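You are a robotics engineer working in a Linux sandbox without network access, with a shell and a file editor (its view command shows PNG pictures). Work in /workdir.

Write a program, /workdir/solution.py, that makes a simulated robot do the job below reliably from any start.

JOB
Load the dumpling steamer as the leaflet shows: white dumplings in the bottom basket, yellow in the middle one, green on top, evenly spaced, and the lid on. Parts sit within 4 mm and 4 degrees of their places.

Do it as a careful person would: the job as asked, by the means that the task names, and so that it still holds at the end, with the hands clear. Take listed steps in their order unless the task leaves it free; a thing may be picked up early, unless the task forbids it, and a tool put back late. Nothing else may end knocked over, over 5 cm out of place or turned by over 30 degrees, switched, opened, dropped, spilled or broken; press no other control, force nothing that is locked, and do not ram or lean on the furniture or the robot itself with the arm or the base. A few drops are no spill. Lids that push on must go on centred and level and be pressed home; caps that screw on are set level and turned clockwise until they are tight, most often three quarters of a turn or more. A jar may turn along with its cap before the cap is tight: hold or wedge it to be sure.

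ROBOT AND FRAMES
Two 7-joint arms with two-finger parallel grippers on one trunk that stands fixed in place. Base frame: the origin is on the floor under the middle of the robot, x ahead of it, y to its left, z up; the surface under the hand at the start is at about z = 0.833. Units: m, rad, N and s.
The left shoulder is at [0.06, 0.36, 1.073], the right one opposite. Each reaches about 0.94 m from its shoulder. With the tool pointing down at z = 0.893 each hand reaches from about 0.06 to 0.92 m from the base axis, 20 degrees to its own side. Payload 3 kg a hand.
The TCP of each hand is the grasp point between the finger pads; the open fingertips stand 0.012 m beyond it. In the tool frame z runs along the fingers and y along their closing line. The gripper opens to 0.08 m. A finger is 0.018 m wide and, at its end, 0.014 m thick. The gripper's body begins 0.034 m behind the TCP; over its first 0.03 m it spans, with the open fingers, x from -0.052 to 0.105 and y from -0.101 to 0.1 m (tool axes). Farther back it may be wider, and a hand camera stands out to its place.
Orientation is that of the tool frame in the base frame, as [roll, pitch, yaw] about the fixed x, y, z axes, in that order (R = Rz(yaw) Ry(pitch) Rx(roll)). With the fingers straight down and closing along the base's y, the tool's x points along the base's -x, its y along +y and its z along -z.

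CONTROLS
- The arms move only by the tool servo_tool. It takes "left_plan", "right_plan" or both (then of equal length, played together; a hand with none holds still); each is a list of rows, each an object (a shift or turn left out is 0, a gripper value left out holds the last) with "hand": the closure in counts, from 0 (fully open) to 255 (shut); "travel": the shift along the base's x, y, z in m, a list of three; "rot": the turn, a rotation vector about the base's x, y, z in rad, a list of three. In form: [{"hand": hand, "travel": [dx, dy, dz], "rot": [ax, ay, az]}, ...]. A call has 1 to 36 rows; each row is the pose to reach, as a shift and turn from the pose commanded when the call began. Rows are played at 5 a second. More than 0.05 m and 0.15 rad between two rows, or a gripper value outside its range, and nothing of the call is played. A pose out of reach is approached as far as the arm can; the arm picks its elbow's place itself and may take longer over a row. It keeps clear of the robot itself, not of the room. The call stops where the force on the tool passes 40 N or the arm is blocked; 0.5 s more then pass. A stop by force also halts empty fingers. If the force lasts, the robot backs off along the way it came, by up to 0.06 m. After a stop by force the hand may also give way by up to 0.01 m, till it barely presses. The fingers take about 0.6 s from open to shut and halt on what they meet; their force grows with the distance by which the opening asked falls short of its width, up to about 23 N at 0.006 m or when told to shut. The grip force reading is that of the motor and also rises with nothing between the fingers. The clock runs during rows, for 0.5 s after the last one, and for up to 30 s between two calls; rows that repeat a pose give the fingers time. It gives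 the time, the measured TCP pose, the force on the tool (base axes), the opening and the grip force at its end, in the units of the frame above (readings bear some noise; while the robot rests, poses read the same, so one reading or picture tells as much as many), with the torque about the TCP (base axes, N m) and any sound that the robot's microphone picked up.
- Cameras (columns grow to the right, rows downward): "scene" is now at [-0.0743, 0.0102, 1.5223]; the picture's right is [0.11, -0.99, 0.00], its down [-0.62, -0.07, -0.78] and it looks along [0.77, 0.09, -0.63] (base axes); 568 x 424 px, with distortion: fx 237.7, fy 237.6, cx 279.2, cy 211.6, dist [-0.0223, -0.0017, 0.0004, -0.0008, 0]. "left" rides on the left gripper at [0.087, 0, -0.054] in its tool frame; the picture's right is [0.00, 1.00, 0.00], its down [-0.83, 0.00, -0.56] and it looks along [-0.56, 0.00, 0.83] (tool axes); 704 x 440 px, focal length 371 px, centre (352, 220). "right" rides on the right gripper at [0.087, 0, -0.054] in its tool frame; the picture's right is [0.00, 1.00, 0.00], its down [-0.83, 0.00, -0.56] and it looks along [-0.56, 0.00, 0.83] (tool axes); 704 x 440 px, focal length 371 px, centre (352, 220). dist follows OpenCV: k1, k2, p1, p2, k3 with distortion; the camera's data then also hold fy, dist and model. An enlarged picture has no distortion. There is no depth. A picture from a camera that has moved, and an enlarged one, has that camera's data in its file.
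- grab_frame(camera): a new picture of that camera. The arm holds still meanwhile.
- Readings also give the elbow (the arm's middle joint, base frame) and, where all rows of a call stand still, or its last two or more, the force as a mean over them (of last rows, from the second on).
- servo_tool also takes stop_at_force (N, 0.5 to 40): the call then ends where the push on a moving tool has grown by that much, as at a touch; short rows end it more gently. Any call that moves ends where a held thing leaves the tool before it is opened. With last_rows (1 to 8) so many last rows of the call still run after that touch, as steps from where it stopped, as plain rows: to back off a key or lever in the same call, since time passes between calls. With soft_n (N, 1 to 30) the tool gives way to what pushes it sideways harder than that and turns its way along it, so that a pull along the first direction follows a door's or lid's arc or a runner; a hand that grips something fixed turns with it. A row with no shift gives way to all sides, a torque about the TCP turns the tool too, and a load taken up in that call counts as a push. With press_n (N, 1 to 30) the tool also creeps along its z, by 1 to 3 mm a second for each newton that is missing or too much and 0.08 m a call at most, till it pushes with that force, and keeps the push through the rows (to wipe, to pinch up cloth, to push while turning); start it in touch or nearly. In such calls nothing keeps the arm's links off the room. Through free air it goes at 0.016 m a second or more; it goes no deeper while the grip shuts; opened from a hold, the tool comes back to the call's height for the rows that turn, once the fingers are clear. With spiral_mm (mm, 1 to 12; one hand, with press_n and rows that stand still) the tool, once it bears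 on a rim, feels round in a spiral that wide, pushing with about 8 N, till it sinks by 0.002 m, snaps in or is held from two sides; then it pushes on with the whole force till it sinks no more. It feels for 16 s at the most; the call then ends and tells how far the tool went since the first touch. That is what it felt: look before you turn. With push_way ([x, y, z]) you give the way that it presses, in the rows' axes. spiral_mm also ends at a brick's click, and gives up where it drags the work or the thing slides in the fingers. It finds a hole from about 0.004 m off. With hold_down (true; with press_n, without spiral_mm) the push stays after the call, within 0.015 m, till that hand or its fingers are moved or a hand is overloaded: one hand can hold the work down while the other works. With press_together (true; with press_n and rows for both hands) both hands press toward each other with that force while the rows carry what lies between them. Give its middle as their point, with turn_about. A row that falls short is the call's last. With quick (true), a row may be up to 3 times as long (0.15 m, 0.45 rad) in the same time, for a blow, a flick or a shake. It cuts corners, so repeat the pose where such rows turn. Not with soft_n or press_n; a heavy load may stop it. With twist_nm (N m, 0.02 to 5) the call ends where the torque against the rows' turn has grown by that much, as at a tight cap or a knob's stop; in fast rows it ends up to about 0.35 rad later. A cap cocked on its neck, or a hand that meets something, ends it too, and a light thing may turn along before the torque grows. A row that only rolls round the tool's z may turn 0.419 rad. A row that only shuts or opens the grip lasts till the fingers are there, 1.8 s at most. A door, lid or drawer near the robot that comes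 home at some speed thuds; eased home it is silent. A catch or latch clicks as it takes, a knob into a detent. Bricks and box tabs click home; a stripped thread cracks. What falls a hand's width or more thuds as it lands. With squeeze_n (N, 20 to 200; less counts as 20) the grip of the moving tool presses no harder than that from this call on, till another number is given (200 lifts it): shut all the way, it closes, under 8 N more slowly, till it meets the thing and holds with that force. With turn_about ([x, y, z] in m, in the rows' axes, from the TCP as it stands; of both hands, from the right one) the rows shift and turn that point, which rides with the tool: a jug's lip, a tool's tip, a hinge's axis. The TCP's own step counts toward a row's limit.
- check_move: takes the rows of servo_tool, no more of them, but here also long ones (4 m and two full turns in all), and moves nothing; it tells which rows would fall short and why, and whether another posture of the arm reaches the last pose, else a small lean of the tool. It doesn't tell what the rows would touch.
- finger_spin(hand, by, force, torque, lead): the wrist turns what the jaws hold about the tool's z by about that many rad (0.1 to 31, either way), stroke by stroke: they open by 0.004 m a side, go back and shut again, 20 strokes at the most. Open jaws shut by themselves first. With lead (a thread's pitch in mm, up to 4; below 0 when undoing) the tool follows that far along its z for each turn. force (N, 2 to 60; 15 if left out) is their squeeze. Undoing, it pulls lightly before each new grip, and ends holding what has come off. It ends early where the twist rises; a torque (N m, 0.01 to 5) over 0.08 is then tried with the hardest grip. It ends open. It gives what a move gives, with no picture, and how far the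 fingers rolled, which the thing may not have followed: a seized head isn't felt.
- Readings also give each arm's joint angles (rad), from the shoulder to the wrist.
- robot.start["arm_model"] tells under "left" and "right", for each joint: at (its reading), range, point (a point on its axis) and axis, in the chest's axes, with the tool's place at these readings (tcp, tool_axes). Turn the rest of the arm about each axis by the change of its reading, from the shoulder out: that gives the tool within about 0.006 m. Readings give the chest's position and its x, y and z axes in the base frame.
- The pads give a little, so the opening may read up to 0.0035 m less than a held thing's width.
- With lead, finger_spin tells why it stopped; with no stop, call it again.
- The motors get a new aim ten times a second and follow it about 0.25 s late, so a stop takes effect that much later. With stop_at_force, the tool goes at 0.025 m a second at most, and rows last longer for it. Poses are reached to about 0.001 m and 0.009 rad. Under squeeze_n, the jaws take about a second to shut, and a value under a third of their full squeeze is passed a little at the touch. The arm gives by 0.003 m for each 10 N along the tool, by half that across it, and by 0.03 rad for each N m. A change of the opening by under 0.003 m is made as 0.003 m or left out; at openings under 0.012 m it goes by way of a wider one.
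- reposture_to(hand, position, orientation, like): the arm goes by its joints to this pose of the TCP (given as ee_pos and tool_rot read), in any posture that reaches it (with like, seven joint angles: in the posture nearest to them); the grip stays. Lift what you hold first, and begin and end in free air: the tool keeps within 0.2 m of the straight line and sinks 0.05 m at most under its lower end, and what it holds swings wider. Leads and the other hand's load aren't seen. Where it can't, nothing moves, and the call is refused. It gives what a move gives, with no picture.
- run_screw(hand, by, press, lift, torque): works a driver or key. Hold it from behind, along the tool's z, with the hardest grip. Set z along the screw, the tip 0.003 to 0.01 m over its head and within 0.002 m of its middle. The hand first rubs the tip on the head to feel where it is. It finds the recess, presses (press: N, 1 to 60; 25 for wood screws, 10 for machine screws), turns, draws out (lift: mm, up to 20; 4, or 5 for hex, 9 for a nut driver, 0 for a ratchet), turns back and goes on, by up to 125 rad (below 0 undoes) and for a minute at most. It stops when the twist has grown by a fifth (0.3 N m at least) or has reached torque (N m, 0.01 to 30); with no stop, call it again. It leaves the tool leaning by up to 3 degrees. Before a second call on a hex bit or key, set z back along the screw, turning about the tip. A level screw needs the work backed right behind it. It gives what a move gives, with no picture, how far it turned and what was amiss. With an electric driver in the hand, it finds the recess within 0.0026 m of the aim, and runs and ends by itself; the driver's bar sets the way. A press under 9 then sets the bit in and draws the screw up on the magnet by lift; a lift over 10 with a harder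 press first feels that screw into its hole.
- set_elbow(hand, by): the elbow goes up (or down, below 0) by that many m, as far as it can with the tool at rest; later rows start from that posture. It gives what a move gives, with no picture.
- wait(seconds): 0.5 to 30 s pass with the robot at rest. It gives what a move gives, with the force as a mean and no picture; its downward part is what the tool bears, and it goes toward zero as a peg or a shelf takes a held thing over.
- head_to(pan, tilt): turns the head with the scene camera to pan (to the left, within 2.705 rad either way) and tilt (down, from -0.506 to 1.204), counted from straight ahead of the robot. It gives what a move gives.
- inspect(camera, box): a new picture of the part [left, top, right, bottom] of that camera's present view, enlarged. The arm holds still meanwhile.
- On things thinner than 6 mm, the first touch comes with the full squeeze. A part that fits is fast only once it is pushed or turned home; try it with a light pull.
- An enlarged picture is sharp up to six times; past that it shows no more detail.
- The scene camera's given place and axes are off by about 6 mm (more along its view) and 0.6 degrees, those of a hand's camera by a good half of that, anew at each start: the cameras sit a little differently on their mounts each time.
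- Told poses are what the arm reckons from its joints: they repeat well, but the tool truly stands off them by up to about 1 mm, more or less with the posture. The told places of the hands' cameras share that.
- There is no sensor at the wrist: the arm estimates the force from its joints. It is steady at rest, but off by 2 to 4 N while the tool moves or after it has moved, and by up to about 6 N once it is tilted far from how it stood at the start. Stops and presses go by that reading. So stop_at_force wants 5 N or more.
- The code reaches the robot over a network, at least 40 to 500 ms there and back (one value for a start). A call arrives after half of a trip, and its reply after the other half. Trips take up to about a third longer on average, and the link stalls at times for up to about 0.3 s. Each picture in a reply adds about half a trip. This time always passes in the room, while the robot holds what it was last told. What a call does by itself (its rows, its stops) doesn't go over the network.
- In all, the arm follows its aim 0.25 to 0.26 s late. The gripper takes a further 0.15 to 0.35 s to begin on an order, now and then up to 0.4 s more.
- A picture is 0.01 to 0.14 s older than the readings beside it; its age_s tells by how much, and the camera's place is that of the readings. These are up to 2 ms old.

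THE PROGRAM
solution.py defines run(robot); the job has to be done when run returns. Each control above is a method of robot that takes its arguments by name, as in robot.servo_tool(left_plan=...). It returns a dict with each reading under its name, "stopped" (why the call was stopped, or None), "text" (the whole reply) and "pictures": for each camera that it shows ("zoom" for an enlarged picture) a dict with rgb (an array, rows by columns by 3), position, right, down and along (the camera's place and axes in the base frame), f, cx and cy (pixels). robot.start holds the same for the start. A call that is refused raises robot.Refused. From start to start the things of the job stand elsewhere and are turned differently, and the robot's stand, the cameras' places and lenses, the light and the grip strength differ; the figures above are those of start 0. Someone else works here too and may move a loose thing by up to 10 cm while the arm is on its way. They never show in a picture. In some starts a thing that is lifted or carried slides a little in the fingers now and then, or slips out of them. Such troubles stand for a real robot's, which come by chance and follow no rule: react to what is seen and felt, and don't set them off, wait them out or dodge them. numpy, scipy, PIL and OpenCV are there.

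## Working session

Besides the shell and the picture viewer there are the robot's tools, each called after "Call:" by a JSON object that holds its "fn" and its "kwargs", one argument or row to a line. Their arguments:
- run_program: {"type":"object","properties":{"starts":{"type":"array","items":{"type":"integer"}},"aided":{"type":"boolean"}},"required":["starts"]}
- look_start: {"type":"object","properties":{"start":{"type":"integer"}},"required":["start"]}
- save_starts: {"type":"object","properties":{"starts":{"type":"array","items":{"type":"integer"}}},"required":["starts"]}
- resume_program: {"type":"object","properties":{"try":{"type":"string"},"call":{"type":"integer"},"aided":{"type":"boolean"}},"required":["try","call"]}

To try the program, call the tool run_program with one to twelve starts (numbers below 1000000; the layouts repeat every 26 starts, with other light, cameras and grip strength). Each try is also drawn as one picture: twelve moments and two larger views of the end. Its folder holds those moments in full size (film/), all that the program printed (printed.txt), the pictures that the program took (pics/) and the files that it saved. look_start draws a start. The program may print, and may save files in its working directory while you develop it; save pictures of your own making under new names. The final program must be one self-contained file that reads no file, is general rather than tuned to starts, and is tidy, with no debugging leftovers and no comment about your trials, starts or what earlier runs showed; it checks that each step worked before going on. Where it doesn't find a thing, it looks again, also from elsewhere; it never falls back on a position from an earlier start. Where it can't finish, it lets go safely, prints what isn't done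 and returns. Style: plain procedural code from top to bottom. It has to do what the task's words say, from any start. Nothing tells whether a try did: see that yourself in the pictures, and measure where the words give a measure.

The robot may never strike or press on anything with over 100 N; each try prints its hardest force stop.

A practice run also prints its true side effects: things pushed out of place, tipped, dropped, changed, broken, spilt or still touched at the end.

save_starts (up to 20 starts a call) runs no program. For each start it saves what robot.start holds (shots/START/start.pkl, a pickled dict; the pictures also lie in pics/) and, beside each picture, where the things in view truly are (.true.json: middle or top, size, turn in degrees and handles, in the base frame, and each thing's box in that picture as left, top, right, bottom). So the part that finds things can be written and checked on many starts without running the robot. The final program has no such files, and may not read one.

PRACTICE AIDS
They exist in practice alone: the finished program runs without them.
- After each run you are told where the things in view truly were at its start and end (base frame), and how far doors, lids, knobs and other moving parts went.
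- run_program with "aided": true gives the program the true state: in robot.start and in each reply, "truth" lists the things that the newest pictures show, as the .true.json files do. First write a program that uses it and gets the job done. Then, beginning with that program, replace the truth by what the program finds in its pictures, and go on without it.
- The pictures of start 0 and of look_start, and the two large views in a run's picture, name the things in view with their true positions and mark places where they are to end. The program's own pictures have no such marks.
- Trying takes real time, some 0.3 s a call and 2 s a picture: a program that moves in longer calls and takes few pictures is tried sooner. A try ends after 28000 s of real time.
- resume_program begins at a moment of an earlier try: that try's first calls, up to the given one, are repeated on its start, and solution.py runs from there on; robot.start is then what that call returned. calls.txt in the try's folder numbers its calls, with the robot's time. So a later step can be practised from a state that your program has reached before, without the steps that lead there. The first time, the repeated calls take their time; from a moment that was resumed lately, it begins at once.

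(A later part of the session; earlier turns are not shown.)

```bash
cd /workdir && sed -n '320,$p' runs/040_start5/log.txt | cut -c1-230 | head -70; cat dev/x4.py; cat dev/mk.sh; cat dev/rec.py
```

```text
175  357.3     . grab_frame {'camera': 'left'}
175  357.3   < look_closely <basket [0.8401 0.3294 0.89  ] lean 0.0 sup 0.99 grain -55.1> [err [ 0.1 -0.6  1. ] yaw -55.0 tilt 0] cpu 0.4
175  357.3   < plan_part PLAN left <basket [0.8401 0.3294 0.89  ] lean 0.0 sup 0.99 grain -55.1> [err [ 0.1 -0.6  1. ] yaw -55.0 tilt 0] pick -75/0 put -20/0 cpu 0.0
175  357.3   > look_at_stack  left basket 0
176  359.9         . servo left 3 [0.8007 0.2622 1.1045] -120/-34 open 30.1 ff 0.0 F [-0.7  0.4  0.9]   
177  366.0         . servo left 26 [0.7281 0.2499 1.1047] 42/-35 open 30.1 ff 0.0 F [-0.6  1.7  1.4]   
178  368.1         . servo left 6 [0.7721 0.2384 1.1051] 80/-34 open 30.1 ff 0.1 F [0.7 0.9 1. ]   
179  368.1     . grab_frame {'camera': 'left'}
179  368.1   < look_at_stack True cpu 0.2
179  368.1         = <basket [0.7585 0.1648 0.952 ] lean 0.4 sup 1.00 grain -0.9> [err [-0.5 -0.2  0. ] yaw -1.0 tilt 0] 
179  368.1   > carry_part  PLAN left <basket [0.8401 0.3294 0.89  ] lean 0.0 sup 0.99 grain -55.1> [err [ 0.1 -0.6  1. ] yaw -55.0 tilt 0] pick -75/0 put -20/0
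180  370.1     . servo left 1 [0.7719 0.2385 1.1056] 80/-34 open 30.1 ff 0.1 F [0.3 1.1 0.8]   
181  374.4           . servo left 17 [0.7349 0.0999 1.1055] -20/0 open 30.1 ff 0.0 F [-0.4 -0.2  1.8]   
182  376.1           . servo left 3 [0.7352 0.1002 1.0079] -20/-0 open 30.1 ff 0.1 F [-1.  -0.7  0.4]   
183  376.1       . grab_frame {'camera': 'left'}
183  376.1     < sight_ring [ 0.0006 -0.0005  0.    ] cpu 0.1
184  379.6           . servo left 9 [0.7733 0.3111 1.0076] -75/-0 open 30.1 ff 0.0 F [ 1.5 -0.3  0.9]   
185  381.0           . servo left 2 [0.7735 0.3119 0.9463] -74/-0 open 30.1 ff 0.0 F [-0.3 -0.5 -0.6]   
186  381.0       . grab_frame {'camera': 'left'}
186  381.0     < sight_ring [0.0004 0.0001 0.    ] cpu 0.1
187  383.2         . servo left 3 [0.7731 0.3121 0.9263] -75/-0 open 30.1 ff 0.1 F [-0.4 -0.8  1.3]   
188  386.3         . servo left 11 [0.7738 0.3106 0.8748] -75/-0 open 30.1 ff 0.0 F [-1.7 -0.9  1.3]   
188  386.3     < lower -0.0012 cpu 0.0
189  388.0     . servo left 1 [0.774  0.3112 0.8757] -75/-0 open 5.3 ff 36.3 F [-1.9  0.2  0.5]   
190  389.7       . servo left 3 [0.7735 0.3114 0.8957] -75/-0 open 5.0 ff 35.9 F [-0.7 -0.1 -1. ]   
190  389.7     < holding True cpu 0.0
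191  391.8         . servo left 5 [0.7738 0.3106 0.9788] -75/-0 open 5.0 ff 35.7 F [ 0.3  0.2 -0.5]   
192  393.4       . servo left 1 [0.7738 0.3107 0.9786] -75/-0 open 29.8 ff 0.1 F [ 1.  -0.6  0.2]   ['heard: thud']
193  396.3       . wait left 0 [0.7738 0.3107 0.9786] -75/-0 open 29.8 ff 0.1 F [ 1.1 -0.6  0.1]   
194  397.8       . servo left 1 [0.7738 0.3107 0.9786] -75/-0 open 0.0 ff 28.1 F [ 1.2 -0.6  0.2]   
194  397.8       DROPPED basket [0.7735 0.3114 0.9788]
194  397.8     < travel False cpu 0.0
194  397.8     > put_back  left ([0.774  0.3112 0.8757], -75/-0) 0.0300
195  399.0           . servo left 1 [0.7737 0.312  0.9787] -75/-0 open 0.0 ff 27.9 F [ 0.6 -0.5  0.3]   
196  400.5           . servo left 3 [0.7742 0.311  0.9261] -75/0 open 0.0 ff 27.6 F [-0.3 -0.7  2. ]   
196  400.5       < holding False cpu 0.0
197  402.0       . servo left 1 [0.7742 0.3107 0.9259] -75/0 open 30.1 ff 0.0 F [-0.3 -0.6  1.7]   
198  404.9         . servo left 6 [0.7746 0.3098 0.976 ] -75/0 open 30.1 ff 0.1 F [-1.1 -1.5  1.2]   
198  404.9     < put_back None cpu 0.0
198  404.9   < carry_part None cpu 0.2
199  404.9   . grab_frame {'camera': 'scene'}
199  404.9   LANDED [('bas', [0.759, 0.165, 0.924], 0), ('bas', [0.829, 0.326, 0.861], 0), ('bas', [0.801, 0.49, 0.861], 0)]
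199  404.9   > look_at_stack  left basket 0
200  407.1         . servo left 4 [0.7742 0.3099 1.1045] -75/0 open 30.1 ff 0.0 F [0.2 1.3 1.1]   
201  413.4         . servo left 26 [0.7718 0.2386 1.1054] 80/-34 open 30.1 ff 0.0 F [1.4 0.5 0.5]   
202  413.4     . grab_frame {'camera': 'left'}
202  413.4   < look_at_stack True cpu 0.2
202  413.4         = <basket [0.7585 0.1646 0.952 ] lean 0.4 sup 1.00 grain -0.9> [err [-0.5 -0.4  0. ] yaw -1.0 tilt 0] 
202  413.4   > survey  basket 1
203  415.5         . servo left 2 [0.7714 0.2381 1.1696] 80/-34 open 30.1 ff 0.0 F [-0.5  1.4 -1.3]   
204  419.4         . servo left 14 [0.6008 0.3653 1.1704] -0/-1 open 30.1 ff 0.0 F [ 0.3 -0.5  0.6]   
205  419.4     . grab_frame {'camera': 'left'}
205  419.4   < survey True cpu 1.3
205  419.4         = yel(0.745,0.024) gre(0.679,0.016) bas(0.801,0.490) bas(0.830,0.326) whi(0.614,0.009) yel(0.622,-0.056) whi(0.689,-0.049) yel(0.697,-0.115) whi(0.764,-0.107) gre(0.630,-0.123) gre(0.756,-0.041) lid(0.903,-0.102
205  419.4   < plan_part PLAN left <basket [0.8295 0.3262 0.8894] lean 0.0 sup 0.93 grain -54.2> [err [0.5 0.2 0.4] yaw -54.0 tilt 0] pick -75/0 put -21/0 cpu 0.0
205  419.4   > look_closely  left <basket [0.8295 0.3262 0.8894] lean 0.0 sup 0.93 grain -54.2> [err [0.5 0.2 0.4] yaw -54.0 tilt 0] 1
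206  426.1         . servo left 19 [0.7983 0.2407 1.1701] -110/-40 open 30.1 ff 0.0 F [-0.9 -1.5  0.2]   
207  428.0         . servo left 5 [0.7983 0.2427 1.0051] -110/-40 open 30.1 ff 0.0 F [-0.6  0.4  1.1]   
208  428.0     . grab_frame {'camera': 'left'}
208  428.0   < look_closely <basket [0.8291 0.3258 0.8897] lean 0.0 sup 0.98 grain -54.2> [err [ 0.1 -0.2  0.7] yaw -54.0 tilt 0] cpu 0.3
208  428.0   < plan_part PLAN left <basket [0.8291 0.3258 0.8897] lean 0.0 sup 0.98 grain -54.2> [err [ 0.1 -0.2  0.7] yaw -54.0 tilt 0] pick -75/0 put -21/0 cpu 0.0
208  428.0   > look_at_stack  left basket 0
209  430.4         . servo left 3 [0.7983 0.2426 1.1049] -110/-40 open 30.1 ff 0.1 F [-0.4 -1.6  0.8]   
210  436.5         . servo left 26 [0.7401 0.2446 1.1049] 50/-36 open 30.1 ff 0.0 F [-0.8  0.4  0.4]   
211  438.5         . servo left 5 [0.7716 0.2388 1.1043] 80/-35 open 30.1 ff 0.1 F [ 2.6 -1.  -1.2]   
212  438.5     . grab_frame {'camera': 'left'}
212  438.5   < look_at_stack True cpu 0.2
212  438.5         = <basket [0.7584 0.1646 0.952 ] lean 0.4 sup 1.00 grain -0.9> [err [-0.6 -0.4  0. ] yaw -1.0 tilt 0] 
212  438.5   > carry_part  PLAN left <basket [0.8291 0.3258 0.8897] lean 0.0 sup 0.98 grain -54.2> [err [ 0.1 -0.2  0.7] yaw -54.0 tilt 0] pick -75/0 put -21/0
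213  440.3     . servo left 1 [0.7714 0.2385 1.1043] 80/-35 open 30.1 ff 0.0 F [ 2.  -0.1 -0.6]   

# experiment: lets go of each ring once at a random point of its carry; no dumplings are loaded
_X = {'armed': False, 'left': 0.0, 'rng': None, 'k': 0}
_stack_part, _move, _carry_part = stack_part, move, carry_part
def fill_basket(job, colour): return True
def stack_part(job, kind):
    if _X['rng'] is None: _X['rng'] = np.random.default_rng(int(abs(sum(job['robot'].start['left_ee_pos'])) * 1e4))
    _X['armed'] = True
    return _stack_part(job, kind)
def carry_part(job, plan):
    c, seat = plan['part']['centre'], seat_of(job, plan['part']['kind'])
    _X['left'] = _X['rng'].uniform(0.1, 1.0) * (seat[2] + 0.044 - c[2] + apart(seat, c))
    return _carry_part(job, plan)
def move(job, hand, position, rotation, step=0.03, **options):
    if _X['armed'] and job['load'] and not options:
        here, facing = pose(job, hand); d = length(position - here)
        if d > _X['left']:
            P, R = leg(hand, (here, facing), (position, rotation), 0.004); i = int(_X['left'] / d * len(P))
            _move(job, hand, P[i], R[i], step); _X['armed'] = False
            set_opening(job, hand, OPEN[job['load']['kind']]); job['readings'] = job['robot'].wait(seconds=2); set_opening(job, hand, 0.0)
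            _X['show'] = job['load']['kind']; _log('DROPPED', job['load']['kind'], P[i])
            return False
        _X['left'] -= d
    return _move(job, hand, position, rotation, step, **options)
_las = look_at_stack
def look_at_stack(job, hand, kind=None, wanted=0):
    if _X.get('show'):
        T = job['robot'].grab_frame(camera='scene')['truth']
        _log('LANDED', [(t['name'][7:10], t['centre'], t['tilt']) for t in T if _X['show'] in t['name']]); _X['show'] = None
    return _las(job, hand, kind, wanted)
#!/bin/bash
cd /workdir
{ cat dev/src.py; echo; echo "_LOUD='calibrate level_camera find_pot survey look_closely look_at_stack stack_part carry_part fill_basket carry_dumpling park put_back'"
echo "_RESULT='plan_part plan_dumpling held_part sight_ring sight_basket sight_dumpling grip_gently holding lower seated find_handles find_lie'"; cat dev/wrap.py; cat "$@" </dev/null; } > solution.py
python -m py_compile solution.py && echo made
import sys,pickle,glob,numpy as np,cv2
sys.path.insert(0,'/workdir/dev')
import src
from src import *
from PIL import Image
np.set_printoptions(precision=4,suppress=True,linewidth=200)
_C={}
def folder(run): return glob.glob('/workdir/runs/%s'%(run.replace('_','_start') if '_' in run else run+'*'))[0]
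def rec(run):
    if run not in _C: _C[run]={r['n']:r for r in pickle.load(open(folder(run)+'/rec.pkl','rb'))}
    return _C[run]
def picfile(run,n):
    files=sorted([f for f in glob.glob(folder(run)+'/pics/*.png') if not f.split('/')[-1].startswith('000')],key=lambda f:int(f.split('/')[-1].split('_')[0]))
    ns=[k for k,r in rec(run).items() if r['pics']]
    return files[len(files)-len(ns)+ns.index(n)]
def getview(run,n):
    r=rec(run)[n]; (h,p),=r['pics'].items(); p=dict(p); p['rgb']=np.array(Image.open(picfile(run,n)).convert('RGB'))
    if 'cams' in r:
        m,sh=r['cams'][h]; p['position']=p['position']-np.median(sh+[p['position']-r['poses'][h][0]-r['poses'][h][1]@CAMERA],0)
    else: m=r['mounts'][h] if r['mounts'].get(h) is not None else np.zeros(6)
    v=make_view(p,m); v['pose']=r['poses'][h]; v['truth']=r['out'].get('truth'); v['hand']=h; v['pic']=p; v['stack']=r['stack']
    return v
def show(run,ns,out='/tmp/m.png',cols=2,w=704,rot=180):
    ims=[]
    for n in ns:
        rn,n=n if isinstance(n,tuple) else (run,n)
        f=picfile(rn,n); i=Image.open(f).convert('RGB').rotate(rot); i=np.array(i.resize((w,int(i.height*w/i.width)),Image.LANCZOS))
        cv2.putText(i,'%s:%d'%(rn,n),(5,20),0,0.6,(255,0,0),2); ims.append(i)
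    tile(ims,out,cols)
def tile(ims,out='/tmp/m.png',cols=2):
    H=max(i.shape[0] for i in ims); W=max(i.shape[1] for i in ims); S=np.zeros((H*((len(ims)+cols-1)//cols),W*cols,3),np.uint8)
    for k,i in enumerate(ims): S[(k//cols)*H:(k//cols)*H+i.shape[0],(k%cols)*W:(k%cols)*W+i.shape[1]]=i
    Image.fromarray(S).save(out)
def draw(v,pts,col=(255,0,0),im=None,s=2):
    if im is None: im=cv2.resize(v['rgb'].astype(np.uint8),None,fx=s,fy=s,interpolation=cv2.INTER_CUBIC)
    for u in project(v,pts).reshape(-1,2): cv2.circle(im,tuple(np.round((u+0.5)*s-0.5).clip(-9999,9999).astype(int).tolist()),1,col,-1)
    return im
def outline(v,c,axis=UP):
    body=np.concatenate([r*circle(60)+h*UP for r,h in DUMPLING])@leaning(axis).T
    return c+body[(project(v,c+body)@circle(60)[:,:2].T).argmax(0)]
if __name__=='__main__':
    show(sys.argv[1],[int(a) for a in sys.argv[4:]],cols=int(sys.argv[2]),w=int(sys.argv[3]))
```

```bash
cd /workdir && for s in 5 1 9 11; do echo "=== $s"; tac runs/040_start$s/log.txt | sed '/LANDED/q' | tac | grep -v "\. servo\|grab_frame\| > " | cut -c1-210 | head -32; done
```

```text
=== 5
329  676.4   LANDED [('lid', [0.838, 0.027, 0.855], 0)]
332  681.8   < look_at_stack True cpu 0.3
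332  681.8         = <basket [0.7571 0.1656 1.05  ] lean 0.8 sup 1.00 grain -1.8> [err [-0.9 -0.4  0. ] yaw -2.0 tilt 0] 
335  690.6   < survey True cpu 1.4
335  690.6         = whi(0.612,0.010) whi(0.686,-0.047) yel(0.620,-0.055) yel(0.694,-0.113) whi(0.759,-0.105) gre(0.628,-0.121) gre(0.677,0.018) gre(0.751,-0.040) yel(0.713,0.025) lid(0.837,0.027) {'centre': ar
335  690.6   < plan_part None cpu 0.0
337  693.8   < survey True cpu 1.4
337  693.8         = whi(0.686,-0.048) whi(0.612,0.010) yel(0.620,-0.055) yel(0.694,-0.113) whi(0.759,-0.105) gre(0.628,-0.121) gre(0.677,0.018) gre(0.751,-0.040) yel(0.714,0.025) lid(0.837,0.027) {'centre': ar
337  693.8   < plan_part None cpu 0.0
340  702.7       < park True cpu 0.0
343  710.1       < park True cpu 0.0
346  721.8       < park True cpu 0.0
349  730.5       < park True cpu 0.0
352  739.9       < park True cpu 0.0
355  747.0       < park True cpu 0.0
358  756.5       < park True cpu 0.0
360  759.3   < survey True cpu 9.0
360  759.3         = yel(0.621,-0.055) whi(0.686,-0.047) yel(0.694,-0.113) gre(0.629,-0.121) whi(0.760,-0.105) gre(0.752,-0.039) gre(0.677,0.018) yel(0.714,0.025) lid(0.838,0.027) whi(0.612,0.010) {'centre': ar
360  759.3   < plan_part None cpu 0.0
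361  763.2       < park True cpu 0.0
364  774.0       < park True cpu 0.0
367  782.1       < park True cpu 0.0
370  795.1       < park True cpu 0.0
373  804.6       < park True cpu 0.0
376  814.7       < park True cpu 0.0
379  821.0       < park True cpu 0.0
382  829.7       < park True cpu 0.0
384  831.7   < survey True cpu 9.0
384  831.7         = whi(0.686,-0.047) yel(0.621,-0.055) yel(0.694,-0.113) gre(0.629,-0.121) whi(0.760,-0.105) gre(0.677,0.018) gre(0.752,-0.039) yel(0.714,0.025) lid(0.838,0.027) whi(0.612,0.010) {'centre': ar
384  831.7   < plan_part None cpu 0.0
385  834.9       < park True cpu 0.0
388  845.5       < park True cpu 0.0
=== 1
 62  137.9   LANDED [('bas', [0.727, 0.052, 0.931], 0), ('bas', [0.84, 0.18, 0.861], 0), ('bas', [0.752, 0.333, 0.861], 0)]
 65  143.3   < look_at_stack True cpu 0.4
 65  143.3         = <pot [0.7266 0.0565 0.903 ] lean 0.0 sup 0.94 grain 0.1> 
 68  151.1   < survey True cpu 1.3
 68  151.1         = bas(0.753,0.332) bas(0.840,0.179) gre(0.754,-0.132) yel(0.820,-0.135) whi(0.751,-0.196) yel(0.685,-0.193) yel(0.749,-0.263) gre(0.684,-0.260) whi(0.610,-0.151) whi(0.781,-0.343) gre(0.823,-
 68  151.1   < plan_part PLAN left <basket [0.8405 0.1787 0.8882] lean 0.0 sup 0.92 grain -55.0> [err [ 0.5 -1.3 -0.8] yaw -55.0 tilt 0] pick -85/0 put -30/0 cpu 0.0
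 71  159.9   < look_closely <basket [0.8399 0.1794 0.8884] lean 0.0 sup 0.99 grain -55.1> [err [-0.1 -0.6 -0.6] yaw -55.0 tilt 0] cpu 0.4
 71  159.9   < plan_part PLAN left <basket [0.8399 0.1794 0.8884] lean 0.0 sup 0.99 grain -55.1> [err [-0.1 -0.6 -0.6] yaw -55.0 tilt 0] pick -85/0 put -30/0 cpu 0.0
 79  179.2   < look_at_stack True cpu 0.6
 79  179.2         = <basket [0.7242 0.0577 0.9551] lean 8.0 sup 0.62 grain -27.9> [err [-2.8  5.7 -3.9] yaw -28.0 tilt 0] 
 79  179.2   < plan_part PLAN left <basket [0.7242 0.0577 0.9551] lean 8.0 sup 0.62 grain -27.9> [err [-2.8  5.7 -3.9] yaw -28.0 tilt 0] pick -45/0 put -17/0 cpu 0.0
 83  186.0     < sight_ring None cpu 0.1
 83  186.0   < carry_part None cpu 0.1
 90  202.2   < look_at_stack True cpu 0.6
 90  202.2         = <basket [0.7269 0.058  0.9558] lean 7.2 sup 0.63 grain -27.8> [err [-0.1  6.  -3.2] yaw -28.0 tilt 0] 
 90  202.2   < seated False cpu 0.0
 90  202.2   < plan_part PLAN left <basket [0.7269 0.058  0.9558] lean 7.2 sup 0.63 grain -27.8> [err [-0.1  6.  -3.2] yaw -28.0 tilt 0] pick -30/0 put -2/0 cpu 0.0
 94  209.3     < sight_ring None cpu 0.1
 94  209.3   < carry_part None cpu 0.1
 97  215.2   < look_at_stack True cpu 0.3
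 97  215.2         = <pot [0.8375 0.1726 0.903 ] lean 0.0 sup 0.94 grain 0.1> 
100  220.5   < survey True cpu 0.9
100  220.5         = bas(0.752,0.332) bas(0.840,0.179) gre(0.754,-0.132) yel(0.820,-0.135) whi(0.751,-0.196) yel(0.685,-0.193) yel(0.749,-0.263) gre(0.684,-0.260) whi(0.610,-0.151) whi(0.781,-0.343) gre(0.823,-
100  220.5   < plan_part PLAN left <basket [0.7521 0.3322 0.8881] lean 0.0 sup 0.93 grain -20.1> [err [ 0.1 -0.8 -0.9] yaw -20.0 tilt 0] pick -10/0 put 10/0 cpu 0.0
103  225.5   < look_closely <basket [0.752  0.3325 0.8888] lean 0.0 sup 1.00 grain -20.2> [err [-0.  -0.5 -0.2] yaw -20.0 tilt 0] cpu 0.3
103  225.5   < plan_part PLAN left <basket [0.752  0.3325 0.8888] lean 0.0 sup 1.00 grain -20.2> [err [-0.  -0.5 -0.2] yaw -20.0 tilt 0] pick -10/0 put 10/0 cpu 0.0
106  232.4   < look_at_stack True cpu 0.4
106  232.4         = <pot [0.8415 0.18   0.903 ] lean 0.0 sup 0.94 grain 0.1> 
110  241.7     < sight_ring None cpu 0.1
113  245.2     < sight_ring [-0.      0.0004  0.    ] cpu 0.1
113  245.2   < carry_part None cpu 0.2
116  252.1   < look_at_stack True cpu 0.4
=== 9
 94  186.8   LANDED [('bas', [0.76, 0.062, 0.924], 0), ('bas', [0.828, 0.165, 0.907], 69), ('bas', [0.742, 0.423, 0.861], 0)]
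 97  194.5   < look_at_stack True cpu 0.2
 97  194.5         = <basket [0.7591 0.0625 0.952 ] lean 0.7 sup 0.99 grain -0.0> [err [-0.9  0.5  0. ] yaw 1.0 tilt 0] 
100  199.9   < survey True cpu 1.2
100  199.9         = whi(0.632,-0.068) yel(0.761,-0.093) gre(0.697,-0.081) bas(0.741,0.424) whi(0.683,-0.146) yel(0.618,-0.133) yel(0.670,-0.212) whi(0.734,-0.224) gre(0.605,-0.199) gre(0.751,-0.160) lid(0.894,
100  199.9   < plan_part PLAN left <basket [0.7413 0.4238 0.8879] lean 0.0 sup 0.96 grain -1.4> [err [-0.7  0.8 -1.1] yaw -2.0 tilt 0] pick -20/0 put -18/0 cpu 0.0
103  206.7   < look_closely <basket [0.7414 0.4228 0.8883] lean 0.0 sup 1.00 grain -1.4> [err [-0.6 -0.2 -0.7] yaw -2.0 tilt 0] cpu 0.4
103  206.7   < plan_part PLAN left <basket [0.7414 0.4228 0.8883] lean 0.0 sup 1.00 grain -1.4> [err [-0.6 -0.2 -0.7] yaw -2.0 tilt 0] pick -20/0 put -18/0 cpu 0.0
106  215.2   < look_at_stack True cpu 0.2
106  215.2         = <basket [0.7591 0.0627 0.952 ] lean 0.7 sup 0.99 grain -0.0> [err [-0.9  0.7  0. ] yaw 1.0 tilt 0] 
110  223.0     < sight_ring [ 0.0007 -0.0001 -0.    ] cpu 0.1
113  227.5     < sight_ring [ 0.0007  0.0005 -0.    ] cpu 0.1
115  232.1     < lower -0.0002 cpu 0.0
117  234.7     < holding True cpu 0.0
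121  242.4     < held_part ([ 0.0008  0.069  -0.0139], [-0.  0. -1.]) cpu 0.6
123  246.8     < lower -0.0002 cpu 0.0
123  246.8     < holding True cpu 0.0
125  249.9   < carry_part None cpu 0.8
128  255.2   < look_at_stack True cpu 0.3
128  255.2         = <basket [0.7611 0.0613 1.0004] lean 0.2 sup 1.00 grain -0.7> [err [ 0.1  0.3 -0.6] yaw -1.0 tilt 0] 
128  255.2   < seated True cpu 0.0
128  255.2 < stack_part True cpu 5.3
128  255.2       TRUTH [('bamboo ba', [0.76, 0.062, 0.924], 1.0, 0), ('bamboo ba', [0.761, 0.061, 0.973], -1.0, 0), ('steamer p', [0.76, 0.064, 0.868], 0.0, 0)]
132  265.4       < park True cpu 0.0
135  275.5       < park True cpu 0.0
138  285.3       < park True cpu 0.0
141  296.6       < park True cpu 0.0
144  302.4       < park True cpu 0.0
147  311.3       < park True cpu 0.0
150  316.5       < park True cpu 0.0
152  320.0   < survey False cpu 9.9
152  320.0         = yel(0.669,-0.209) whi(0.682,-0.144) whi(0.734,-0.222) gre(0.605,-0.196) yel(0.760,-0.093) gre(0.696,-0.080) gre(0.747,-0.158) yel(0.618,-0.131) lid(0.895,-0.257) whi(0.631,-0.067) {'centre'
=== 11
196  354.1   LANDED [('bas', [0.76, -0.038, 0.924], 0), ('bas', [0.76, -0.039, 0.973], 0), ('bas', [0.782, 0.066, 0.905], 90)]
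199  361.3   < look_at_stack True cpu 0.3
199  361.3         = <basket [ 0.7594 -0.0395  1.001 ] lean 0.4 sup 1.00 grain 0.5> [err [-0.6 -0.5  0. ] yaw 0.0 tilt 0] 
203  372.1       < park True cpu 0.0
206  379.8       < park True cpu 0.0
209  389.3       < park True cpu 0.0
212  399.1       < park True cpu 0.0
215  406.1       < park True cpu 0.0
218  412.6       < park True cpu 0.0
221  419.6       < park True cpu 0.0
223  421.9   < survey False cpu 9.0
223  421.9         = yel(0.608,-0.259) whi(0.674,-0.263) yel(0.670,-0.329) gre(0.604,-0.325) gre(0.679,-0.197) yel(0.745,-0.202) gre(0.740,-0.268) whi(0.760,-0.376) lid(0.894,-0.266) whi(0.613,-0.193) {'centre'
224  425.9       < park True cpu 0.0
227  434.6       < park True cpu 0.0
230  441.4       < park True cpu 0.0
233  451.5       < park True cpu 0.0
236  460.0       < park True cpu 0.0
239  467.0       < park True cpu 0.0
242  472.7       < park True cpu 0.0
245  479.0       < park True cpu 0.0
247  481.9   < survey False cpu 9.0
247  481.9         = yel(0.670,-0.329) whi(0.674,-0.263) yel(0.609,-0.258) gre(0.604,-0.324) yel(0.745,-0.202) gre(0.679,-0.197) whi(0.760,-0.375) gre(0.741,-0.267) lid(0.895,-0.266) whi(0.614,-0.193) {'centre'
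248  486.0       < park True cpu 0.0
251  493.9       < park True cpu 0.0
254  500.6       < park True cpu 0.0
257  510.0       < park True cpu 0.0
260  519.3       < park True cpu 0.0
263  526.2       < park True cpu 0.0
266  532.6       < park True cpu 0.0
269  539.5       < park True cpu 0.0
271  541.7   < survey False cpu 8.8
271  541.7         = yel(0.609,-0.258) whi(0.674,-0.263) yel(0.670,-0.329) gre(0.604,-0.324) gre(0.680,-0.197) yel(0.745,-0.202) whi(0.761,-0.375) gre(0.741,-0.267) lid(0.895,-0.265) whi(0.613,-0.193) {'centre'
```

```bash
cd /workdir && ls runs | sed 's/_start.*//' | uniq -c | tail -12; ls runs/*_start222; cat dev/audit.py; cat dev/score.py; ls -d runs/*_start222
```

```text
      1 026
      1 027
      1 028
      1 029
      1 030
      1 031
      8 032
     10 036
      4 037
     12 038
     12 039
      8 040
calls.txt
film
film.png
pics
printed.txt
solution.py
"""Audit of plain (unlogged) runs from their pictures."""
import sys,json,glob,os
sys.path.insert(0,'/workdir/dev')
from rec import *
POT={}
def load(d):
    out=[]; mounts={}
    for f in sorted(glob.glob(d+'/pics/*.png')):
        n,h=os.path.basename(f)[:-4].split('_')
        if int(n)==0: continue
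        j=json.load(open(f[:-4]+'.json')); p={k:np.array(v) if isinstance(v,list) else v for k,v in j.items()}
        p['rgb']=np.array(Image.open(f).convert('RGB'))
        A=np.column_stack([p['right'],p['down'],p['along']]); s,c=np.sin(CAMERA_TILT),np.cos(CAMERA_TILT)
        R=A@np.array([[0,1,0],[-c,0,-s],[-s,0,c]]); here=p['position']-R@CAMERA
        if h not in mounts: mounts[h]=find_mount(make_view(p,np.zeros(6)),here,R,0.08)
        v=make_view(p,mounts[h]); v.update(n=int(n),hand=h,here=here,R=R); v['open']=opening(v); out.append(v)
    return out
def opening(v):
    run=np.linspace(0.0015,0.013,14)[:,None]; grey=cv2.GaussianBlur(v['rgb'].mean(-1)/255,(0,0),1.2); best=[]
    W=np.arange(0,0.0815,0.0005)
    for w in W:
        s=PAD_CORNER+[0,w/2,0]+np.array([run*[0,0,1],run*[-1,0,0]]); s=v['here']+np.concatenate([s,s*[1,-1,1]])@v['R'].T
        px=project(v,s); al=px[:,-1]-px[:,0]; o=al[:,::-1]*[1,-1]/length(al)[:,None]; o=(o*np.sign(o[:,:1])*np.array([1,1,-1,-1])[:,None])[:,None]
        best.append(np.sqrt((sample(grey,px+1.5*o)-sample(grey,px-1.5*o)).clip(0).mean(-1)).mean())
    return W[np.argmax(best)]
def audit(d):
    V=load(d); end=[v for v in V if v['here'][2]>1.1 and find_rings(v,'lid',np.r_[on_plane(v,project(v,v['eye']+v['R']@[-np.sin(.43),0,np.cos(.43)]),1.069*UP)],0.05)] if 0 else None
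    v=V[-1]; aim=on_plane(v,project(v,v['eye']+v['R']@[-np.sin(.43),0,np.cos(.43)]),1.069*UP)
    pot=np.array([0.76 if aim[0]<0.785 else 0.81,round((aim[1]-0.015)/0.05)*0.05+0.015,0]); line=''; ims=[]
    for k,col in enumerate(COLOURS):
        top=pot+(0.952+0.049*k)*UP
        for v in V[::-1]:
            if not (0.17<length(v['eye']-top)<0.27 and length(project(v,top)-project(v,v['eye']+v['R']@[-np.sin(.43),0,np.cos(.43)]))<40): continue
            r=find_rings(v,'basket',top,0.02,0.05)[:1]
            if not r or r[0]['support']<0.7 or abs(r[0]['centre'][2]-top[2])>0.005: continue
            c=r[0]['centre']; waist=c+(WAIST-FLOOR)*UP
            D=[x for x in find_dumplings(v,waist,0.055,0.001,0.35) if apart(x['centre'],waist)<0.055]
            if len(D)<3: continue
            P=waist+PLACE_RADIUS*spokes(PLACE_ANGLES)
            line+=' | %s@%d %s %s'%(col[0],v['n'],''.join(x['kind'][0] for x in D),' '.join('%.1f'%(1e3*min(apart(x['centre'],p) for x in D)) for p in P))
            g=level_grid(waist,0.06,0.0006); im=sample(v['rgb'],project(v,g))[::-1,::-1].astype(np.uint8).copy()
            for p in P:
                q=(100-(p-waist)[[1,0]]/0.0006).round().astype(int); cv2.circle(im,tuple(q.tolist()),33,(255,0,0),1)
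            cv2.putText(im,d.split('start')[-1],(3,14),0,0.5,(255,255,255),1); ims.append(im); break
        else: line+=' | %s NONE'%col; ims.append(np.zeros((201,201,3),np.uint8))
    trace=[]
    for v in V:
        w=v['open']*1e3; onstack=apart(v['here'],pot)<0.085
        if 33<w<38.5:
            c=colour_of(v,v['here']+v['R']@(0.007*UP)+0.010*circle(24)@v['axes'].T); trace.append((v['n'],c[0] if c in COLOURS else '?',onstack))
        elif 27<w<33: trace.append((v['n'],'b',onstack))
        elif w<27: trace.append((v['n'],'H' if w>2.5 else '0',onstack))
        elif 44<w<48: trace.append((v['n'],'.',onstack))
    print(d.split('/')[-1],pot[:2],line); print('    ',''.join((' ' if c in '.' else '')+c+('^' if o and c in 'bH0' else '') for n,c,o in trace),flush=True)
    pickle.dump((trace,ims),open('/tmp/audit_%s.pkl'%d.split('/')[-1],'wb'))
if __name__=='__main__':
    for d in sys.argv[1:]: audit(d)
import sys,glob,re,pickle,numpy as np
def score(d):
    L=open(d+'/log.txt').read().split('\n')
    try: R=pickle.load(open(d+'/rec.pkl','rb'))
    except Exception: R=[]
    last={}
    for r in R:
        for t in r['out'].get('truth') or []:
            last[t.get('id',t['name'])]=t
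    out=d.split('/')[-1].ljust(16)
    Ts=[eval(l.split('TRUTH')[1]) for l in L if 'TRUTH' in l]
    pot=[t for t in last.values() if 'pot' in t['name']]
    if pot and Ts:
        p=np.array(pot[0]['centre'][:2]); rings={}; dum={}
        for T in Ts:
            for n,c,yaw,tilt in T:
                c=np.array(c)
                if 'bamboo' in n: rings[int(round((c[2]-0.924)/0.048))]=(c,yaw,tilt)
                elif 'pot' not in n:
                    k=int(round((c[2]-0.921)/0.049)); a=int(np.round((np.degrees(np.arctan2(*(c[:2]-p)[::-1]))-90)/120))%3
                    dum[k,a]=(c,tilt,n)
        out+='rings '+' '.join('%.1f/%d'%(1e3*np.linalg.norm(c[:2]-p),abs((yaw+45)%90-45)) for k,(c,yaw,tilt) in sorted(rings.items()))+' | dump '
        for (k,a),(c,tilt,n) in sorted(dum.items()):
            o=0.034*np.array([np.cos(np.radians(90+120*a)),np.sin(np.radians(90+120*a))]); e=1e3*np.linalg.norm(c[:2]-p-o)
            if k in rings:
                y=np.radians((rings[k][1]+45)%90-45); ob=np.array([[np.cos(y),-np.sin(y)],[np.sin(y),np.cos(y)]])@o
                e=max(e,1e3*np.linalg.norm(c[:2]-rings[k][0][:2]-ob))
            out+='%s%.1f%s '%(n[0] if a==0 else '',e,'(t%d)'%tilt if tilt>3 else '')
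    cnt=lambda s:sum(s in l for l in L)
    out+='| parts %d dumps %d surveys %d short %d back %d false %d none %d tb %d'%(cnt('> carry_part'),cnt('> carry_dumpling'),cnt('> survey'),cnt('SHORT'),cnt('> put_back'),cnt('< move False'),sum(bool(re.search(r'< \w+ None',l)) and not re.search('park|carry_part|level_cam|put_back',l) for l in L),cnt('Traceback'))
    print(out)
for a in sys.argv[1:]:
    for d in sorted(glob.glob('/workdir/runs/%s*'%a),key=lambda d:int(d.split('start')[-1])): score(d)
runs/039_start222
```

```bash
cd /workdir && export OMP_NUM_THREADS=1 OPENBLAS_NUM_THREADS=1; python dev/score.py 036 032 | cut -c1-200; grep "look_at_stack True" -A1 runs/036_*/log.txt | grep -o "<\(basket\|lid\).*err \[[^]]*\]" | python -c "
import sys,re,numpy as np
E=[]
for l in sys.stdin:
    E.append([float(x) for x in re.search(r'err \[([^]]*)\]',l).group(1).split()])
E=np.array(E); print(len(E),E.mean(0),E.std(0),np.abs(E).max(0))"; sed -n 1,12p runs/039_start222/calls.txt | cut -c1-200; wc -l runs/039_start222/calls.txt
```

```text
036_start26     rings 0.0/0 0.0/0 1.0/0 0.0/1 | dump 34.0 w2.2 1.8 0.4 y0.0 0.6 0.4 g1.4 1.1 1.1 | parts 5 dumps 9 surveys 11 short 0 back 0 false 0 none 1 tb 0
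036_start39     rings 1.0/1 1.0/0 1.0/0 1.0/0 | dump 34.0 w1.0 0.6 1.8 y1.0 1.1 1.1 g1.0 1.1 1.1 | parts 5 dumps 9 surveys 10 short 0 back 0 false 0 none 0 tb 0
036_start106    rings 1.0/0 0.0/1 0.0/1 0.0/0 | dump 34.0 w2.0 1.1 2.0 y0.6 0.6 0.5 g1.9 0.5 0.9 | parts 4 dumps 9 surveys 10 short 0 back 0 false 0 none 0 tb 0
036_start108    rings 1.0/1 0.0/1 1.0/0 2.2/1 | dump 34.0 w2.2 1.3 0.6 y1.4 1.0 2.0 g2.2 0.6 0.6 | parts 4 dumps 10 surveys 11 short 0 back 0 false 0 none 0 tb 0
036_start129    rings 1.4/1 0.0/0 1.0/0 1.0/0 | dump 34.0 w1.1 0.9 1.7 y1.0 1.1 1.1 g1.4 1.1 2.5 | parts 4 dumps 9 surveys 10 short 0 back 0 false 0 none 0 tb 0
036_start132    rings 0.0/0 1.4/0 1.0/0 1.4/0 | dump 34.0 w1.4 1.1 0.4 y1.0 1.1 1.4 g1.0 1.1 1.1 | parts 4 dumps 10 surveys 11 short 0 back 0 false 0 none 1 tb 0
036_start133    rings 1.4/1 1.0/0 1.0/1 2.2/0 | dump 34.0 w1.1 1.8 1.5 y1.0 1.1 2.0 g0.4 1.8 1.8 | parts 4 dumps 10 surveys 11 short 0 back 0 false 0 none 0 tb 0
036_start141    rings 1.4/0 1.0/1 1.4/0 1.0/0 | dump 34.0 w1.0 1.6 2.0 y1.4 1.7 1.1 g1.0 1.1 1.4 | parts 4 dumps 9 surveys 10 short 0 back 0 false 0 none 0 tb 0
036_start154    rings 1.0/1 0.0/0 1.0/1 1.0/1 | dump 34.0 w1.9 1.1 0.6 y1.0 1.1 0.4 g1.4 1.7 0.5 | parts 4 dumps 9 surveys 10 short 0 back 0 false 0 none 0 tb 0
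036_start159    rings 1.0/0 1.0/0 0.0/0 1.0/0 | dump 34.0 w1.0 1.4 1.6 y1.0 1.1 1.1 g0.0 1.1 0.6 | parts 5 dumps 10 surveys 12 short 0 back 0 false 0 none 1 tb 0
032_start26     rings 1.0/0 0.0/0 1.0/0 0.0/0 | dump 34.0 w1.0 1.1 1.1 y0.0 0.6 0.4 g1.0 1.6 1.8 | parts 4 dumps 9 surveys 10 short 0 back 0 false 0 none 0 tb 0
032_start32     rings 1.0/0 1.4/1 1.0/0 1.4/1 | dump 34.0 w1.0 0.6 1.1 y1.4 1.7 1.4 g1.0 1.6 0.6 | parts 5 dumps 9 surveys 10 short 0 back 0 false 0 none 0 tb 0
032_start39     rings 1.0/1 1.4/0 1.0/1 1.0/1 | dump 34.0 w1.1 1.0 0.9 y2.0 2.1 1.1 g0.4 1.0 1.1 | parts 5 dumps 11 surveys 12 short 0 back 0 false 0 none 0 tb 0
032_start42     rings 1.0/1 1.4/0 0.0/0 2.0/0 | dump 34.0 w0.4 1.8 1.0 y2.0 1.1 1.8 g1.0 0.6 0.4 | parts 5 dumps 10 surveys 12 short 0 back 1 false 1 none 0 tb 0
032_start46     rings 1.4/1 0.0/1 1.0/1 1.0/0 | dump 34.0 w2.6 0.6 1.1 y1.4 1.9 1.5 g2.6 1.5 0.5 | parts 6 dumps 10 surveys 12 short 0 back 0 false 0 none 0 tb 0
032_start47     rings 2.0/1 2.0/1 2.0/1 3.0/0 | dump 34.0 w1.9 1.6 1.4 y1.9 2.6 1.4 g1.2 1.5 2.0 | parts 5 dumps 9 surveys 10 short 0 back 0 false 0 none 0 tb 0
032_start49     rings 1.0/0 1.4/1 1.4/0 1.0/0 | dump 34.0 w1.0 1.1 1.1 y1.4 1.5 1.1 g1.0 1.1 1.1 | parts 5 dumps 10 surveys 11 short 0 back 0 false 0 none 0 tb 0
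032_start51     rings 1.0/0 0.0/0 1.0/1 0.0/0 | dump 34.0 w1.0 1.1 1.1 y1.0 0.4 0.6 g1.9 1.3 0.6 | parts 5 dumps 9 surveys 10 short 0 back 0 false 0 none 0 tb 0
167 [-0.29820359 -0.19760479 -0.03592814] [0.55071788 0.60654633 0.31664816] [1.8 1.9 1.8]
1 0.1 s grab_frame
2 0.4 s grab_frame
3 1.6 s servo_tool
4 3.8 s servo_tool
5 4.6 s servo_tool
6 5.6 s servo_tool
7 5.7 s grab_frame
8 12.2 s servo_tool
9 13.6 s servo_tool
10 13.7 s grab_frame
11 14.8 s servo_tool
12 14.9 s grab_frame
427 runs/039_start222/calls.txt
```

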